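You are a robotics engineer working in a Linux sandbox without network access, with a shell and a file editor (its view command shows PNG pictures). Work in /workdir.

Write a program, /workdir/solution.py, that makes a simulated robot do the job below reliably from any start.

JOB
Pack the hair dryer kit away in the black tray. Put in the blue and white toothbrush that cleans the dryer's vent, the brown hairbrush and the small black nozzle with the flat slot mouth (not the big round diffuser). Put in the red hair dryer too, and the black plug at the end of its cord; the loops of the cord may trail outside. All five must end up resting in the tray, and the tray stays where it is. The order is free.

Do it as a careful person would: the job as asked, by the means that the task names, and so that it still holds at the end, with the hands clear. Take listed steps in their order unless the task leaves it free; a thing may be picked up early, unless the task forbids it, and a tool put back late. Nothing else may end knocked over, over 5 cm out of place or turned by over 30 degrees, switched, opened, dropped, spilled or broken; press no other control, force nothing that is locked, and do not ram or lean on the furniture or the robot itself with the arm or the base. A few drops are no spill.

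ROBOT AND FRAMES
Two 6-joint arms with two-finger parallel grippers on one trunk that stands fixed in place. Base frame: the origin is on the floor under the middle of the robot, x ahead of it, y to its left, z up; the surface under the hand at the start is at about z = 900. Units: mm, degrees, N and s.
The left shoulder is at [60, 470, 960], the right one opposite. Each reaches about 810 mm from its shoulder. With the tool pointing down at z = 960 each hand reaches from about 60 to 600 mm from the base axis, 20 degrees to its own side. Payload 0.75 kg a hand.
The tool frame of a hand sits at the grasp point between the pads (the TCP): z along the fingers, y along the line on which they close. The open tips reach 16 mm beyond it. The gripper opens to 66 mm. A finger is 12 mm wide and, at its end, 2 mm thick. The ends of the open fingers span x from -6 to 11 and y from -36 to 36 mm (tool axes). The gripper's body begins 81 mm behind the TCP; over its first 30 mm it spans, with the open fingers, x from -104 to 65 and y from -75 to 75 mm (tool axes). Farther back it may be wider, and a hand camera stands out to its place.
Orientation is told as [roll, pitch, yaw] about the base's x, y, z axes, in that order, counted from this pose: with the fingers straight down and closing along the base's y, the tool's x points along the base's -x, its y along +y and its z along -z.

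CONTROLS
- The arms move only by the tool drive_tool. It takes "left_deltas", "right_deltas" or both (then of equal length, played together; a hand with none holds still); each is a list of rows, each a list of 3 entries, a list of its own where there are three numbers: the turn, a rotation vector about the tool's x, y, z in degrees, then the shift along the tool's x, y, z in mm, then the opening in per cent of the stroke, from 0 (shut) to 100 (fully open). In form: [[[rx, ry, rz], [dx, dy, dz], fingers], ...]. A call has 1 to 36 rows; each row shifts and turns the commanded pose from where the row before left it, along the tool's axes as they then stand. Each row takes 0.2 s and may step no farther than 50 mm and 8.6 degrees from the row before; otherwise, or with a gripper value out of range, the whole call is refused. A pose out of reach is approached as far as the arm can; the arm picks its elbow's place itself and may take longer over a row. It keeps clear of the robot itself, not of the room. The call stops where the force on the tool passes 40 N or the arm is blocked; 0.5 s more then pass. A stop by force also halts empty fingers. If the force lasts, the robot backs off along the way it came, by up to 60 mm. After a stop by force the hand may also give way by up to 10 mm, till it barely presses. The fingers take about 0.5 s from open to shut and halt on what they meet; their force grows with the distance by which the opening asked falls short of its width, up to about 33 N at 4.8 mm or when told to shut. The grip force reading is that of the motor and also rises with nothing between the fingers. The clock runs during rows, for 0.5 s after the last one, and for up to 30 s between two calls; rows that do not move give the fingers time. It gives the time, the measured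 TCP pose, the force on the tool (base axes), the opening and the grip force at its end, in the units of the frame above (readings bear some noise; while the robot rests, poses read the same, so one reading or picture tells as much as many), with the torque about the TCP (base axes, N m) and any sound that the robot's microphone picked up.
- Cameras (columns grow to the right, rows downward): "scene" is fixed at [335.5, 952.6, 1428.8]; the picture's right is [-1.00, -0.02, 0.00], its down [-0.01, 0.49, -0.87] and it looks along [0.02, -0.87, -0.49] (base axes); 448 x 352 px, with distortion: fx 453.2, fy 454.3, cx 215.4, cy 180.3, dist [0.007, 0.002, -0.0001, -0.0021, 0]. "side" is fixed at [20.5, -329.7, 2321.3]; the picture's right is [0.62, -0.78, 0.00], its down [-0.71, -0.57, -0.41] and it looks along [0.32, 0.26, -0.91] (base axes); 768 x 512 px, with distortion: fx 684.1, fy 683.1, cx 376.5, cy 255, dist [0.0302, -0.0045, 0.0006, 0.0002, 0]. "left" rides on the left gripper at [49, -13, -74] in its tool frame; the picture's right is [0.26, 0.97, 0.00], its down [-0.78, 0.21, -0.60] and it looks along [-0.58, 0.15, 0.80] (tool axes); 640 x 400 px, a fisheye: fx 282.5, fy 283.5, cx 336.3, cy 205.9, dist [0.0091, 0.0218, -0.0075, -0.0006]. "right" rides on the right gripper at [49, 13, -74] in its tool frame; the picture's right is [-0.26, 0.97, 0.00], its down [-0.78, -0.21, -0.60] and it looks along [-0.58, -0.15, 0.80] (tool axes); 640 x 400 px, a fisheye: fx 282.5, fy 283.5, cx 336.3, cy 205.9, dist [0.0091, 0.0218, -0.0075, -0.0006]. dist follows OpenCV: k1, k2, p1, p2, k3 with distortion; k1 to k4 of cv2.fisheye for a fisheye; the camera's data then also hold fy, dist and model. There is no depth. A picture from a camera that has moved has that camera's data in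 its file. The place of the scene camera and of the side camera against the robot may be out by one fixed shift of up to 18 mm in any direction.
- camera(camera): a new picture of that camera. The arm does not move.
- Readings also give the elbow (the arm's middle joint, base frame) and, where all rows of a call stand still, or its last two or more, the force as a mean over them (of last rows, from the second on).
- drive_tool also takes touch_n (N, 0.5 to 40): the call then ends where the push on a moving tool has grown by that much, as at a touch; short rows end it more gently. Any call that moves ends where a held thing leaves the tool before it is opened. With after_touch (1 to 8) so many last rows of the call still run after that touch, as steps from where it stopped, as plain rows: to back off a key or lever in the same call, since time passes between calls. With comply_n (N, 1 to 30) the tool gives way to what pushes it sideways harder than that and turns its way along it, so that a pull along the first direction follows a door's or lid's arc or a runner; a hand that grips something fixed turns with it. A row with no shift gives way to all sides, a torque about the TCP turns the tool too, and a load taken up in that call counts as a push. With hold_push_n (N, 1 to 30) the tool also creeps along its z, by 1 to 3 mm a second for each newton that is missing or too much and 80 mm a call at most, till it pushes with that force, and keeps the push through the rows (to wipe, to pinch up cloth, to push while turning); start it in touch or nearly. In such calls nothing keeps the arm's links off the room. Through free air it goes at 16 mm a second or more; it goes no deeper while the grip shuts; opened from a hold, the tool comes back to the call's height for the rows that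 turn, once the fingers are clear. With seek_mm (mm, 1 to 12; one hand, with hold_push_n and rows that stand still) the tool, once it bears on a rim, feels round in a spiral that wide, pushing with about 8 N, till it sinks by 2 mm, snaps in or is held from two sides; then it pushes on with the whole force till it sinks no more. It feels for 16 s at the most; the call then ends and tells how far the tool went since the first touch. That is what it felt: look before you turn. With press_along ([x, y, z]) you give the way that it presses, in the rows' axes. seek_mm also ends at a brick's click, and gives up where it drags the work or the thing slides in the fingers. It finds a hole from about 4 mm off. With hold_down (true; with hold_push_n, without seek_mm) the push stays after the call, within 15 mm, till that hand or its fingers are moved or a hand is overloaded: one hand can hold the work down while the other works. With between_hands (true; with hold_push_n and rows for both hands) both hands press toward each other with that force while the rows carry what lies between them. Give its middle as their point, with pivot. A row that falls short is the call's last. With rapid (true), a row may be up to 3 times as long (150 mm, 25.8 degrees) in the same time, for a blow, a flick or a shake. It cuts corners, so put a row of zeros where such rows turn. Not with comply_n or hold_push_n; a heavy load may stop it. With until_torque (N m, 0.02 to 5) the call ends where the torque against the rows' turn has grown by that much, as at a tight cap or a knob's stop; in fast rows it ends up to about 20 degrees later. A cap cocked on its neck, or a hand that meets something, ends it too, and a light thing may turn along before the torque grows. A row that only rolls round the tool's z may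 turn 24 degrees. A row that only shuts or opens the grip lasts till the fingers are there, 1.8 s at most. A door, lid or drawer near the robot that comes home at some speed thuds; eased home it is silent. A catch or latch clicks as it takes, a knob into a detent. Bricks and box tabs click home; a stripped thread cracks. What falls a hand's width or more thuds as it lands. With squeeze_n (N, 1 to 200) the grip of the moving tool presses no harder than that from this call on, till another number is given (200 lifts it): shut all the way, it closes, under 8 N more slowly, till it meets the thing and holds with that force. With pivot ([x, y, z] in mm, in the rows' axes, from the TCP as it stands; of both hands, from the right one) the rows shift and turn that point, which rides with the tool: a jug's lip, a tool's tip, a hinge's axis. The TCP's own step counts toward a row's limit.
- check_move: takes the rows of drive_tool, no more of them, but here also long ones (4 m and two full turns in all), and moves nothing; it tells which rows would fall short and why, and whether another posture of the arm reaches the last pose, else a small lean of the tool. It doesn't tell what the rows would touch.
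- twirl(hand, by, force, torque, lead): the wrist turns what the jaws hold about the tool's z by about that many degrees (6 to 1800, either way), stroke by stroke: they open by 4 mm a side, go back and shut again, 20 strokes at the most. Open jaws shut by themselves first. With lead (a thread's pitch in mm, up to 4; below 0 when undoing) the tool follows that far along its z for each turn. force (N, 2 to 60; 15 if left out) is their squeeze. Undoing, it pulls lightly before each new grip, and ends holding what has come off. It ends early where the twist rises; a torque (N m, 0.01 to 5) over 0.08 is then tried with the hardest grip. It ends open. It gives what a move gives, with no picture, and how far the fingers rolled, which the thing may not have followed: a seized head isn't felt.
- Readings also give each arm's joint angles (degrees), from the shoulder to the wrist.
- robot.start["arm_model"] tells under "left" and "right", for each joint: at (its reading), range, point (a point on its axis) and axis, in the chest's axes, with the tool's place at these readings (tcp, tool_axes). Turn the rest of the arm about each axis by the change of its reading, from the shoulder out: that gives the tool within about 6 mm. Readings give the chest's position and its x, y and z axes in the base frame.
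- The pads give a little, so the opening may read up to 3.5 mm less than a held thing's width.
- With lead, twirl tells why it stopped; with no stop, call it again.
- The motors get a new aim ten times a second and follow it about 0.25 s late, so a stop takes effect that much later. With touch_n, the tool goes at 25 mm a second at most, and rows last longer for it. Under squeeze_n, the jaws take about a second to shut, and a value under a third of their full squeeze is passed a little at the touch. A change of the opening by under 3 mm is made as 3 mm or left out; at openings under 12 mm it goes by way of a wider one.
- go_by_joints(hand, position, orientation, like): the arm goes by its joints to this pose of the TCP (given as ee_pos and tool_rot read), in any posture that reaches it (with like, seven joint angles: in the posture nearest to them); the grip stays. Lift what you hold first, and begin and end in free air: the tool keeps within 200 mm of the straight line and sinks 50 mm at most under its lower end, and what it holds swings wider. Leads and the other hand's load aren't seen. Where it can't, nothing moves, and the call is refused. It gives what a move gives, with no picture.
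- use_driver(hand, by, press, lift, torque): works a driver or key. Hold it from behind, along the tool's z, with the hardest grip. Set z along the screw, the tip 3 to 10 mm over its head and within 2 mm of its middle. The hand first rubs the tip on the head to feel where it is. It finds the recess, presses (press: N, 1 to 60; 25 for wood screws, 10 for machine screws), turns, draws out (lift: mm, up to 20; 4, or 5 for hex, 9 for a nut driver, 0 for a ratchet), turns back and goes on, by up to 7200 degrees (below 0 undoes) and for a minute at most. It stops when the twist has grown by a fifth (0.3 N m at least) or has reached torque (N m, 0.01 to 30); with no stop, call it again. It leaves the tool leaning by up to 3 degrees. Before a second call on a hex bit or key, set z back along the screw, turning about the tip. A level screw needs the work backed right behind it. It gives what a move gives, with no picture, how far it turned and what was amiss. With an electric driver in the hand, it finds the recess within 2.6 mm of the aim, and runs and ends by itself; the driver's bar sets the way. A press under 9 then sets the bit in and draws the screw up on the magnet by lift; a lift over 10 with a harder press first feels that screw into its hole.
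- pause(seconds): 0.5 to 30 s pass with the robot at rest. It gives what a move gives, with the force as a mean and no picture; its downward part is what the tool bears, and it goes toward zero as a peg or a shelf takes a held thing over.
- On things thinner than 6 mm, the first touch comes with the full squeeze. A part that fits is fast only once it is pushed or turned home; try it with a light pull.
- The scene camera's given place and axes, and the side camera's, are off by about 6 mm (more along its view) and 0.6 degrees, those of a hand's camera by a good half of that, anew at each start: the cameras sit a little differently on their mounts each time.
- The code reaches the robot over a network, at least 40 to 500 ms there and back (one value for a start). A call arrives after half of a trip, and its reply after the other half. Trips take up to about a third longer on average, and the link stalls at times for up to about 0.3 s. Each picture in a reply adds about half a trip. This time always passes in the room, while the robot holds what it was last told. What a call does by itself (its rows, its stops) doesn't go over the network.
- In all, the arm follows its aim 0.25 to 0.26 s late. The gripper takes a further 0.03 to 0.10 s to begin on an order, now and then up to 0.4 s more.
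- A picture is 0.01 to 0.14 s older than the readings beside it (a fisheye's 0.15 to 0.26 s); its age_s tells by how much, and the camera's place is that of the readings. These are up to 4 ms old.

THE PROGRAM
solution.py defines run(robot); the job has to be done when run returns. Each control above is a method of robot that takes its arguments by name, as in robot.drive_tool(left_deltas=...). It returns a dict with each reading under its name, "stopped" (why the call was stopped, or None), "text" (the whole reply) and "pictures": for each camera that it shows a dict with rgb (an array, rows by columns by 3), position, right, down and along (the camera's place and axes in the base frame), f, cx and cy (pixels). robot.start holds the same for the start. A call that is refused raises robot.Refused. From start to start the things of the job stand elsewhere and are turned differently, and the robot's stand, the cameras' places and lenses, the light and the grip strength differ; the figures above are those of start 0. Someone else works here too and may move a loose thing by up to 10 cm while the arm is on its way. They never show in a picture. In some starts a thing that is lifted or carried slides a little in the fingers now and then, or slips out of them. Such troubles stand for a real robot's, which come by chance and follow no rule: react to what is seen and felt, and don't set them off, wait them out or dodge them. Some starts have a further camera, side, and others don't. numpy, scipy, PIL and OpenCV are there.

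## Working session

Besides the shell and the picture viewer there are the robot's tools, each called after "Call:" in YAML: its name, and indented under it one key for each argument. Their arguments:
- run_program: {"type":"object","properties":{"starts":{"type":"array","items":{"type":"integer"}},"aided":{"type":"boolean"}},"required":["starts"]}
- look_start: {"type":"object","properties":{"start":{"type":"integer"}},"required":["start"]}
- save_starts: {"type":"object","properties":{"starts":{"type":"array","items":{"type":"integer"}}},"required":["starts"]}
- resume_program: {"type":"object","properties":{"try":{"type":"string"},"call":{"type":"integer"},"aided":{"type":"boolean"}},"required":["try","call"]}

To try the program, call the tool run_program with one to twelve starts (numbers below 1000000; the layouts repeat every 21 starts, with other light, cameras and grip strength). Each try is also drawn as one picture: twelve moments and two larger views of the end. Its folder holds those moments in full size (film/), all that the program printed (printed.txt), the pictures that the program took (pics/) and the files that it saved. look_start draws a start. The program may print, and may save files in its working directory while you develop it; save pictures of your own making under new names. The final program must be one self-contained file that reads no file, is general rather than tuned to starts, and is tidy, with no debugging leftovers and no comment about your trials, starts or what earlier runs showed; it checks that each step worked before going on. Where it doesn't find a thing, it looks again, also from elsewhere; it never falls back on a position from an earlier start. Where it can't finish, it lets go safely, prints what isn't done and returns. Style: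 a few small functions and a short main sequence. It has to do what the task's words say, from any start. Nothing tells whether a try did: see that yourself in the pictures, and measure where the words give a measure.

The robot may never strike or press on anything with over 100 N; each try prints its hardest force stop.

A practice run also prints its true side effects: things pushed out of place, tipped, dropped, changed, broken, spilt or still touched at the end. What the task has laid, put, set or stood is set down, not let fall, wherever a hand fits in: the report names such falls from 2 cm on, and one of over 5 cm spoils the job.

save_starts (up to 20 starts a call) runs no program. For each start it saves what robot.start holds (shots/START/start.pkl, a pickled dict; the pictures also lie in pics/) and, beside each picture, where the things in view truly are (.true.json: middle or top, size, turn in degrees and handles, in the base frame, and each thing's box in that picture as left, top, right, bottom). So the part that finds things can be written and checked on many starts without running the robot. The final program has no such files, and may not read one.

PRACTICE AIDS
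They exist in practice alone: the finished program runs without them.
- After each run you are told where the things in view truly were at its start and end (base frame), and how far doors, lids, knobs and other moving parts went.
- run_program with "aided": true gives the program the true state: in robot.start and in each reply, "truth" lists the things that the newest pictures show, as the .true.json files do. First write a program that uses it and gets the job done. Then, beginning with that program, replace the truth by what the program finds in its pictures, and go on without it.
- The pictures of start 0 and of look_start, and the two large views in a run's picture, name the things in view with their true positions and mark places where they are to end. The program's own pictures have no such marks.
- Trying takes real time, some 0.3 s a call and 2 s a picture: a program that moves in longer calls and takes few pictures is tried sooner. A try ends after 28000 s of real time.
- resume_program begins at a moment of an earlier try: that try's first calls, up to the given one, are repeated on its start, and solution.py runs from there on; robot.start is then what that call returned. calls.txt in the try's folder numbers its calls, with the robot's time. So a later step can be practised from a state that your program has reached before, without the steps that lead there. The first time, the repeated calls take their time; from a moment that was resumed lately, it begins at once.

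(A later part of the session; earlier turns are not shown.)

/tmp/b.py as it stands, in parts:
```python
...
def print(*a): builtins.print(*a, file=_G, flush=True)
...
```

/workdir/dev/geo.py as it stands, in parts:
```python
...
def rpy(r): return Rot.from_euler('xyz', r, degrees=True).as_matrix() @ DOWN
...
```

```bash
cd /workdir; cat > dev/f1.py <<'E'
import sys; sys.path.insert(0,'dev')
from geo import *; from kin import fk
J=[0,1,3,4,5,6]
def jac(am,q,ch):
    R,p,ax,pt=fk(am,q,ch); ax=ax[J]; pt=pt[J]
    return R,p,np.vstack([np.cross(ax,p-pt).T,ax.T])
def ik(am,q,ch,p,R):
    q=np.array(q,float)
    for _ in range(12):
        R0,p0,Jm=jac(am,q,ch); e=np.r_[p-p0,Rot.from_matrix(R@R0.T).as_rotvec()]
        q[J]+=np.clip(np.degrees(np.linalg.solve(Jm,e)),-10,10)
    return q
np.set_printoptions(linewidth=220,suppress=True,precision=2)
if __name__=='__main__':
  L=pickle.load(open(sys.argv[1]+'/log.pkl','rb')); st=L[0][2]; ch=np.array([0,0,960.])
  for h in sys.argv[2:]:
    am=st['arm_model'][h]; p=np.array(st[h+'_ee_pos']); R=rpy(st[h+'_tool_rot']); q0=np.array(st[h+'_joint angles'])
    for n,kw,r in L[1:]:
        if h+'_deltas' not in kw: continue
        for rv,d,g in kw[h+'_deltas']:
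            p=p+R@d; R=R@Rot.from_rotvec(np.radians(rv)).as_matrix()
        q=np.array(r[h+'_joint angles']); qc=ik(am,q,ch,p,R); Rm,pm,Jm=jac(am,q,ch)
        Jm[:3]/=1000; tau=-Jm.T@np.r_[r[h+'_wrist_force'],r[h+'_torque']]
        print('%4d'%np.hypot(pm[0]-60,abs(pm[1])-470),''.join('+' if x>.15 else '-' if x<-.15 else '0' for x in (q-q0)[J]),'lead',(qc-q)[J],'tau',tau,'fk',(pm-r[h+'_ee_pos']).round(1),'F%.0f'%np.linalg.norm(r[h+'_wrist_force']),(r['stopped'] or '')[:9],[k[-30:] for k in r if 'reach' in k])
        q0=q
E
python3 dev/f1.py runs/007_start8 left; python3 dev/f1.py runs/007_start0 left | cut -c1-200
```

```text
 332 --+0-- lead [ 0.07 -0.8   0.67 -0.22 -0.51  0.02] tau [-0.25  0.6   3.98 -0.09  1.98 -0.02] fk [-0.2 -0.1  0. ] F13  []
 328 0--0+0 lead [ 0.37 -1.17 -0.54 -0.56  0.2   0.09] tau [-0.22 -2.59 -2.26 -0.07  0.38 -0.04] fk [ 0.2 -0.  -0. ] F9  []
 331 0-+0-- lead [ 0.49 -0.95  0.53 -0.74 -0.44  0.57] tau [-0.27  0.38  4.17 -0.26  2.32 -0.04] fk [0.1 0.2 0.1] F14  []
 290 +-+--+ lead [ 0.33 -0.81  0.13 -0.65  0.03  0.25] tau [0.19 0.45 4.25 0.13 2.18 0.  ] fk [-0.4 -0.3 -0.2] F14  []
 325 0+-00- lead [ 0.27  0.68 -1.03 -0.54  0.77  0.08] tau [ 0.4  -1.06 -4.45  0.23 -1.99  0.02] fk [-0.2 -0.2 -0.6] F14  []
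 332 -+-0+- lead [ 0.19  0.48 -0.56 -0.61  0.28  0.29] tau [-0.31 -1.21 -4.48 -0.07 -2.    0.01] fk [ 0.2 -0.1 -0.3] F14  []
 307 +-0+++ lead [ 0.84 -0.83  0.23 -0.76  0.05  0.9 ] tau [ 0.16 -0.15  3.54  0.01  2.73  0.02] fk [-0.2  0.  -0.2] F12  []
 309 0-+--- lead [ 0.03 -1.02  0.61 -0.48 -0.5   0.08] tau [-0.73  0.2   4.14 -0.06  2.29 -0.01] fk [-0.   0.1  0.1] F14  []
 477 -+-+++ lead [ 0.09  0.14 -0.09 -0.51 -0.16  0.71] tau [-0.66 -2.19 -5.62 -0.19 -3.72  0.  ] fk [-0.2 -0.2  0.4] F22  []
 479 0+--++ lead [ 0.39  0.21 -0.42 -0.47  0.09  0.28] tau [ 0.31 -2.46 -5.48  0.07 -4.26  0.06] fk [ 0.3  0.2 -0.2] F25  []
 483 0-+0-0 lead [ 0.4  -1.88  0.42 -0.42 -0.4  -0.08] tau [-0.01  1.14  5.84  0.07  4.61 -0.02] fk [-0.1 -0.  -0.2] F26  []
 440 0-+0-- lead [ 0.41 -1.77  0.6  -0.42 -0.5  -0.03] tau [ 0.42  0.83  5.14  0.24  3.49 -0.05] fk [-0.1  0.2  0.1] F20  []
 475 0+-0+0 lead [ 0.42  0.32 -0.44 -0.48  0.07  0.13] tau [ 0.28 -1.97 -5.72  0.18 -3.92 -0.04] fk [ 0.  -0.2  0.3] F23  []
 482 -+-++- lead [ 0.1   0.36 -0.58 -0.72  0.35  0.12] tau [-0.18 -2.46 -6.15 -0.   -4.11  0.02] fk [ 0.1  0.3 -0.2] F24  []
 457 +-+0++ lead [ 0.45 -1.47 -0.23 -0.83  0.69  0.54] tau [0.54 1.08 5.67 0.15 4.67 0.05] fk [-0.5 -0.4 -0.5] F23  []
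 458 --+--- lead [ 0.23 -1.68  0.47 -0.8  -0.35 -0.04] tau [-0.66  0.16  4.32 -0.04  3.31 -0.08] fk [-0.2  0.3  0.2] F18  []
 555 -+-+++ lead [ 0.09 -0.17  0.29 -0.52 -0.58  0.27] tau [ 0.07 -3.7  -6.25 -0.05 -5.49  0.01] fk [-0.1  0.1  0.2] F29  []
 557 0+-++0 lead [0.11 0.   0.   1.99 0.   6.31] tau [ 0.4  -1.8  -3.15  0.02 -3.6   0.06] fk [ 0.1  0.4 -0.4] F20  ['proached as far as the arm can']
 562 0-+0-+ lead [ -0.24   8.79 -20.     1.05  14.66  -0.6 ] tau [-0.92  2.93  6.27 -0.08  6.18  0.01] fk [-0.2 -0.2 -0.2] F33  []
 520 0-+0-+ lead [ 0.24  0.61 -7.79 -0.52  6.01 -0.09] tau [-0.22  1.91  6.26  0.09  4.81  0.04] fk [-0.1 -0.   0.2] F26  []
 555 0+-++- lead [  0.14   9.14 -21.64  -0.52  13.07  -0.76] tau [ 0.31 -3.24 -6.    0.04 -5.36 -0.02] fk [-0.5 -0.7 -0.4] F28  []
 562 -+-++- lead [ -0.16  10.92 -20.     0.25  15.     1.3 ] tau [-0.28 -3.82 -6.1  -0.22 -5.36 -0.05] fk [-0.3  0.   0.3] F29  []
 536 +-+-++ lead [  0.54   4.52 -15.54  -0.98  10.13  -0.06] tau [-0.29  1.09  5.16 -0.04  5.51  0.05] fk [0.2 0.6 0.3] F26  []
 538 --+--- lead [ 0.19  0.54 -7.72 -0.79  5.82 -0.38] tau [-1.59  1.87  6.54 -0.38  5.37 -0.01] fk [-0.2 -0.1  0.4] F28  []
 618 0+--++ lead [-0.13  0.    0.    2.    0.    0.  ] tau [ 0.84  0.34 -0.28  0.21 -0.87  0.04] fk [-0.3  0.3  0.1] F4  ['proached as far as the arm can']
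 620 0+-0-+ lead [-0.9  0.   0.   0.   0.   0. ] tau [ 0.01 -0.37 -0.2  -0.06 -0.04  0.04] fk [-0.2 -0.5 -0.4] F2  ['proached as far as the arm can']
 622 0+-0++ lead [-2.2  0.   0.   0.   0.   0. ] tau [ 0.   -2.99 -1.62 -0.11 -0.28  0.04] fk [-0.2 -0.3  0.2] F4  ['proached as far as the arm can']
 621 +-+--+ lead [ -1.6   20.   -20.     0.64  20.    13.91] tau [-1.41  2.73  6.89 -0.07  6.68  0.01] fk [0.1 0.6 0.2] F36  []
 634 0+-++- lead [-2.51  0.    0.    2.45  0.   18.65] tau [ 1.12 -0.46 -1.68  0.33 -2.54 -0.05] fk [0.1 0.2 0.5] F14  ['proached as far as the arm can']
 634 -+-0+- lead [-6.41  0.    0.    4.27  0.   19.76] tau [-0.01 -0.52 -1.55 -0.07 -2.29 -0.03] fk [ 0.1 -0.  -0.1] F13  ['proached as far as the arm can']
 634 0-000+ lead [-3.75  0.    0.    5.58  0.   15.63] tau [ 0.34  1.5   0.71  0.12 -0.02  0.05] fk [-0.   0.3  0.5] F3  ['proached as far as the arm can']
 643 --++-- lead [ -1.1   20.   -20.    -8.47  20.    35.92] tau [ 0.18  0.63  3.76  0.07  4.64 -0.02] fk [ 0.2  0.2 -0.6] F24  []
 246 --++++ lead [ 42.1   10.33  -6.17   1.6  -18.01  73.69] tau [ 0.08  0.08  3.55  0.06  2.44 -0.04] fk [ 0.1 -0.1 -0.1] F12  []
 332 --++-- lead [-0.22 -0.72  0.43 -0.22 -0.27 -0.36] tau [-0.26  0.45  3.38 -0.23  1.65 -0.01] fk [0.1 0.2 0.1] F11  []
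 329 ---0+- lead [ 0.05 -1.06 -0.71 -0.39  0.55 -0.21] tau [-0.43 -2.25 -2.07 -0.25  0.29 -0.02] fk [ 0.4 -0.3 -0.2] F8  []
 331 0-+--- lead [ 0.35 -1.16  0.62 -0.44 -0.64  0.24] tau [0.48 0.42 4.03 0.21 2.12 0.01] fk [ 0.3 -0.4  0.2] F14  []
 291 +-+0-+ lead [ 0.29 -1.03  0.64 -0.31 -0.39  0.08] tau [0.38 0.25 4.15 0.22 2.16 0.  ] fk [-0.1  0.2  0.5] F14  []
 323 0+-000 lead [ 0.04  0.68 -0.64 -0.2  -0.04 -0.08] tau [-0.07 -1.23 -4.25 -0.12 -2.41  0.02] fk [ 0.1 -0.1  0.3] F12  []
 333 -+-+0- lead [-0.27  0.74 -0.88 -0.32  0.33 -0.09] tau [-0.13 -0.99 -4.49 -0.18 -2.58 -0.05] fk [0.2 0.1 0. ] F13  []
 306 +-00++ lead [ 0.39 -0.78 -0.59 -0.31  0.34  0.45] tau [ 0.3  -2.01 -1.62  0.22  0.63  0.03] fk [ 0.2 -0.4  0.1] F8  []
 312 0-+--- lead [-0.03 -0.96  0.44 -0.55 -0.23 -0.25] tau [-0.66  0.23  3.8  -0.12  2.05  0.  ] fk [ 0.2 -0.   0.2] F13  []
 476 -+-+++ lead [-0.17  0.38 -0.55  0.09  0.02  0.24] tau [-0.18 -2.24 -5.46  0.01 -3.49  0.01] fk [-0.4 -0.1 -0.1] F21  []
 480 0+-+++ lead [-0.26  0.33 -0.53  0.18  0.09  0.24] tau [-0.19 -2.37 -5.54 -0.   -4.35  0.01] fk [-0.  -0.2 -0.3] F26  []
 484 --++-0 lead [-0.02 -1.73  0.84 -0.23 -0.56  0.17] tau [-0.03  1.13  5.41  0.06  4.19  0.01] fk [ 0.1 -0.4  0.1] F24  []
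 440 0-+--0 lead [ 0.24 -1.86  0.85 -0.43 -0.67  0.21] tau [0.32 0.73 5.09 0.07 3.47 0.06] fk [ 0.1 -0.1  0.2] F20  []
 475 ++--++ lead [ 0.15  0.06  0.16 -0.13 -0.45 -0.13] tau [ 0.57 -2.1  -5.35  0.12 -3.49 -0.04] fk [ 0.1 -0.4 -0.3] F21  []
 482 -+-++- lead [-0.29  0.19 -0.07 -0.09 -0.09 -0.42] tau [-0.12 -2.2  -5.53 -0.11 -3.67 -0.04] fk [ 0.  -0.2 -0. ] F22  []
 456 +-+-++ lead [ 0.2  -1.57  0.17  0.08  0.48  0.06] tau [-0.04  0.38  4.69 -0.1   4.22  0.01] fk [ 0.2  0.3 -0. ] F20  []
 457 0-+--- lead [-0.2  -1.67  0.36 -0.14 -0.35 -0.48] tau [-0.93  0.75  5.33 -0.07  3.8  -0.03] fk [ 0.1  0.7 -0.1] F21  []
 556 -+-+++ lead [-0.06 -0.71  1.1  -0.02 -1.27  0.25] tau [ 0.03 -3.26 -5.55 -0.04 -5.03 -0.01] fk [ 0.2  0.3 -0. ] F26  []
 558 0+-0+- lead [0.05 0.   0.   0.64 0.   1.83] tau [ 0.28 -0.12  0.21  0.17  0.44  0.03] fk [-0.2  0.   0.2] F4  ['proached as far as the arm can']
 560 0-++-+ lead [  0.16   8.82 -21.15   0.02  13.37   0.01] tau [ 0.31 -3.21 -4.91  0.07 -4.07  0.02] fk [ 0.2  0.  -0.2] F22  []
 521 +-+--+ lead [ 0.37  0.22 -7.91 -0.28  6.05  0.07] tau [-0.28  1.61  5.56 -0.02  4.23  0.01] fk [-0.2  0.3 -0. ] F24  []
 558 0+-0+- lead [ -0.07  10.21 -20.     0.72  14.1    1.11] tau [0.09 3.02 2.62 0.06 1.33 0.03] fk [ 0.1 -0.2 -0.2] F9  []
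 560 -+++-- lead [ -0.11   7.43 -18.51  -0.06  11.79  -0.73] tau [-0.05 -2.87 -4.96 -0.05 -4.4  -0.03] fk [0.2 0.3 0.4] F24  []
 535 +-+-++ lead [  0.31   3.44 -14.12  -0.4    9.39  -0.34] tau [-0.1   0.17  3.69 -0.    4.37  0.04] fk [ 0.1  0.1 -0.3] F20  []
 538 --+--- lead [-0.02  0.66 -8.22 -0.17  6.19 -0.87] tau [-1.01  1.87  6.4  -0.04  5.13 -0.04] fk [ 0.2  0.  -0.3] F28  []
 620 0+--++ lead [ 0.38  0.    0.    1.26  0.   16.14] tau [-0.56 -0.1   2.1  -0.25  3.62  0.01] fk [-0.1 -0.7 -0.2] F21  ['proached as far as the arm can']
 622 0+--++ lead [-0.1   0.    0.    1.83  0.   18.84] tau [-0.21 -1.09  0.6  -0.16  2.11 -0.01] fk [-0.2 -0.2  0.2] F10  ['proached as far as the arm can']
 621 0--00+ lead [-1.04  0.    0.    2.9   0.   19.94] tau [ 0.58  0.54 -0.42  0.09 -1.25 -0.05] fk [-0.1 -0.4  0.2] F8  ['proached as far as the arm can']
 621 +-+--+ lead [ -1.01  20.   -20.     3.48  20.    23.51] tau [-0.45  1.69  5.3   0.08  5.28  0.03] fk [0.  0.1 0.5] F28  []
 633 0+-0+- lead [-2.76  0.    0.    4.21  0.   18.13] tau [ 0.29 -0.01  0.37  0.03  0.66  0.02] fk [-0.4 -0.6 -0. ] F5  ['proached as far as the arm can']
 638 0+-0-0 lead [-7.77  0.    0.    5.27  0.    0.  ] tau [-0.71  0.09  0.64 -0.12  1.15 -0.03] fk [-0.3 -0.3 -0.8] F5  ['proached as far as the arm can']
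 630 +-+0++ lead [-5.3   0.    0.    6.83  0.    2.81] tau [ 0.37  0.24 -0.44  0.05 -1.05 -0.06] fk [-0.2 -0.2  0.1] F7  ['proached as far as the arm can']
 639 --++-- lead [ -1.22  20.   -20.    -7.06  20.    39.58] tau [ 0.03 -3.64 -4.22  0.06 -3.31  0.01] fk [-0.1 -0.1 -0.3] F15  []
 247 --++++ lead [ 43.46   4.64  -2.62  -1.37 -21.38  76.49] tau [-0.29  0.33  3.7  -0.37  2.29 -0.01] fk [0.  0.  0.2] F12  []
```

```bash
cd /workdir; for s in 0 5 8; do for h in left right; do echo $s $h; python3 dev/f1.py runs/007_start$s $h | head -17 | cut -c1-56 | python3 -c "
import sys,re,numpy as np
rows=[]
for l in sys.stdin:
    t=l.split(); r=int(t[0]); sg=t[1]; v=np.array(re.findall(r'-?\d+\.\d*',l.split('lead')[1].split(']')[0]),float)
    if len(v)==6 and r<520: rows.append((r,sg,v))
for lo,hi in((250,400),(400,520)):
    o=[]
    for j in range(6):
        a=[v[j] for r,s,v in rows if lo<r<hi and s[j]=='+'];b=[v[j] for r,s,v in rows if lo<r<hi and s[j]=='-']
        o.append((np.median(a)-np.median(b))/2 if a and b else np.nan)
    print('   ',lo,np.round(o,2))
"; done; done; python3 dev/f1.py runs/007_start0 right | cut -c1-200 | sed -n 17,34p
```

```text
0 left
    250 [0.28 0.85 0.62 0.11 0.39 0.24]
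    400 [0.17 0.98 0.45 0.07 0.29 0.3 ]
0 right
    250 [0.13 0.84 0.64 0.02 0.24 0.3 ]
    400 [0.14 1.28 0.85 0.01 0.47 0.34]
5 left
    250 [0.13 0.82 0.48 0.21 0.32 0.16]
    400 [0.14 1.16 0.61 0.15 0.37 0.2 ]
5 right
    250 [0.2  0.86 0.57 0.04 0.2  0.  ]
    400 [0.14 1.23 0.68 0.1  0.29 0.24]
8 left
    250 [ 0.23  0.74  0.57 -0.1   0.34  0.25]
    400 [0.18 1.   0.44 0.01 0.24 0.29]
8 right
    250 [0.2  0.9  0.68  nan 0.24 0.22]
    400 [0.06 1.25 0.66 0.12 0.28 0.07]
 457 +-++-+ lead [ 0.69 -1.54  0.17 -0.71 -0.25  0.79] tau [1.13 1.08 6.13 0.09 4.23 0.01] fk [-0.1 -0.3  0.1] F24  []
 556 ++--+- lead [ 0.53 -0.01  0.21 -0.92 -0.41 -0.08] tau [-0.72  2.25  2.16 -0.26  1.11 -0.01] fk [-0.1  0.2  0.2] F9  []
 558 0+-0+0 lead [ 0.55  0.    0.   -1.34  0.   -1.25] tau [-0.19 -0.59 -1.61  0.02 -2.34 -0.05] fk [-0.3  0.2  0.7] F14  ['proached as far as the arm can']
 561 0-++-- lead [  0.7    7.38 -20.26  -1.51  12.93  -0.28] tau [ 0.44  3.25  7.18 -0.03  7.12  0.  ] fk [-0.2 -0.2  0.2] F38  []
 519 --++-- lead [ 0.45  1.04 -8.46 -0.97  6.37  0.06] tau [ 0.14  2.38  7.06 -0.04  5.15 -0.04] fk [ 0.2 -0.3  0. ] F28  []
 555 0+--++ lead [  0.56  10.38 -20.    -1.09  14.44   0.41] tau [-0.04 -4.78 -7.48  0.09 -6.14  0.03] fk [-0.1  0.1 -0.4] F34  []
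 562 ++--++ lead [  0.43  13.48 -20.    -0.71  17.38   0.5 ] tau [-0.61 -4.67 -7.34 -0.16 -6.54  0.08] fk [-0.1  0.4  1. ] F36  []
 536 --++-- lead [  0.42   5.54 -17.69  -0.66  11.21   0.62] tau [ 0.25  2.88  7.47 -0.01  6.85 -0.05] fk [ 0.2 -0.   0.1] F35  []
 539 +-++-+ lead [ 0.7   1.43 -9.25 -0.99  6.86  0.92] tau [ 0.57  3.    7.69 -0.2   5.75  0.05] fk [ 0.3 -0.4  0.4] F31  []
 616 ++-++- lead [  0.22   0.     0.    -1.84   0.   -10.65] tau [-0.55  0.39 -0.67 -0.08 -1.6  -0.04] fk [-0.   0.2  0.3] F9  ['proached as far as the arm can']
 620 0+-0+0 lead [ 1.39  0.    0.   -5.02  0.   -4.72] tau [ 0.2  -3.58 -1.6   0.3   0.33 -0.02] fk [-0.2  0.1  0.3] F7  ['proached as far as the arm can']
 620 0-++-- lead [  1.64   0.     0.    -4.09   0.   -21.31] tau [-0.43 -2.02 -1.37  0.03 -0.67 -0.04] fk [-0.1  0.1 -0. ] F6  ['proached as far as the arm can']
 621 --++-- lead [  1.84  20.   -20.     0.04  20.   -16.47] tau [ 1.11  3.55  7.69 -0.02  7.12  0.04] fk [-0.1  0.2  0.5] F38  []
 633 0+-+++ lead [  2.4    0.     0.    -2.97   0.   -29.41] tau [-1.17 -1.8  -3.31 -0.11 -4.02  0.03] fk [-0.2  0.3 -0.1] F22  ['proached as far as the arm can']
 635 ++-0++ lead [  6.51   0.     0.    -5.91   0.   -25.87] tau [-0.7  -1.7  -2.9  -0.15 -3.46 -0.  ] fk [-0.4  0.2  0.7] F19  ['proached as far as the arm can']
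 630 -+-0++ lead [ 5.7   0.    0.   -6.97  0.   -0.75] tau [-0.29 -3.68 -2.93  0.06 -2.14  0.04] fk [-0.  -0.2 -0.4] F9 stopped i ['proached as far as the arm can']
 641 +-+--+ lead [  1.05  20.   -20.     9.83  20.   -37.06] tau [-0.63 -5.12 -7.37 -0.15 -6.2   0.01] fk [ 0.2 -0.2  0. ] F34 stopped i []
 248 --+++- lead [   0.14   90.63 -100.     11.55   47.03  -20.56] tau [-0.26  0.34  4.14 -0.35  2.76  0.01] fk [0.2 0.1 0.2] F13  []
```

```bash
cd /workdir; python3 dev/t4.py; python3 - <<'E'
import pickle,json,glob,numpy as np
for s in range(21):
    th={}
    for f in glob.glob(f'shots/{s}/pics/*.true.json'):
        for t in json.load(open(f))['things']: th[t['name']]=t
    g=lambda n:(th[n]['centre'][:2]+[th[n].get('yaw')]) if n in th else None
    print(s,*[str([int(x) for x in g(n) if x is not None]) if g(n) else '-' for n in('accessory tray','hair dryer','toothbrush','hairbrush','concentrator nozzle')], sorted(set(th)-{'accessory tray','hair dryer','toothbrush','hairbrush','concentrator nozzle','hair dryer plug','hair dryer cord','hair dryer switch'}))
E
```

```text
cam in obj [  41.  158. 1157.]
cam in obj [  26.  122. 1086.]
cam in obj [  66.   49. 1074.]
cam in obj [  69.    9. 1071.]
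cam in obj [-117.  -25. 1062.]
cam in obj [ -33. -136. 1268.]
cam in obj [ -12. -118. 1092.]
cam in obj [ -69.  -22. 1071.]
0 [470, 130, -90] [600, -336, 130] [550, 330, -18] [342, 440, -12] [373, 330, -122] []
1 [470, 80, -90] [600, -386, 130] [546, 265, -16] [469, 493, -36] [364, 280, 154] []
2 [470, 30, -90] [600, -436, 130] [544, 228, 3] [488, 430, -56] [342, 232, -19] []
3 [470, 30, -90] [600, -436, 130] [581, 319, -81] [369, 388, 29] [340, 236, -151] ['comb', 'diffuser', 'outlet switch']
4 [567, 79, -89] [650, -386, 130] [575, 280, 27] [501, 498, -106] [419, 275, 0] ['outlet switch']
5 [520, 80, -90] [650, -386, 130] [598, 285, 19] [450, 491, 152] [393, 263, -174] []
6 [520, 130, -90] [650, -336, 130] [585, 340, -16] [432, 483, 150] [372, 344, 4] []
7 [470, 30, -90] [600, -436, 130] [558, 246, 8] [543, 379, -156] [293, 341, -118] []
8 [520, 130, -90] [650, -336, 130] [566, 301, 9] [592, 493, -93] [372, 342, -166] []
9 [520, 80, -90] [650, -386, 130] [657, 277, -172] [579, 412, 5] [404, 272, 103] []
10 [520, 80, -90] [650, -386, 130] [632, 270, 163] [381, 433, 46] [484, 272, 120] ['comb', 'outlet switch']
11 [447, 137, 91] [650, -336, 130] [631, 320, -11] [397, 476, 23] [444, 331, -83] ['comb']
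12 [520, 130, -90] [650, -336, 130] [588, 359, 11] [518, 559, -53] [369, 315, 178] []
13 [520, 80, -90] [650, -386, 130] [543, 272, 162] [569, 448, -51] [406, 372, -71] ['comb', 'outlet switch']
14 [470, 30, -90] [600, -436, 130] [516, 233, -11] [474, 451, -122] [292, 235, -85] ['comb', 'outlet switch']
15 [520, 130, -90] [650, -336, 130] [648, 315, 14] [517, 502, 29] [344, 317, -138] ['comb']
16 [470, 30, -90] [600, -436, 130] [482, 215, 173] [511, 381, -68] [279, 234, -109] ['comb', 'diffuser', 'outlet switch']
17 [520, 80, -90] [650, -386, 130] [618, 285, -154] [548, 437, -4] [410, 303, -7] ['comb', 'outlet switch']
18 [470, 130, -90] [600, -336, 130] [614, 324, 177] [396, 534, 103] [277, 421, 139] []
19 [470, 30, -90] [600, -436, 130] [514, 274, -164] [420, 403, 19] [292, 237, -157] []
20 [448, 129, -91] [600, -336, 130] [540, 321, 161] [465, 475, -39] [294, 344, -60] []
```

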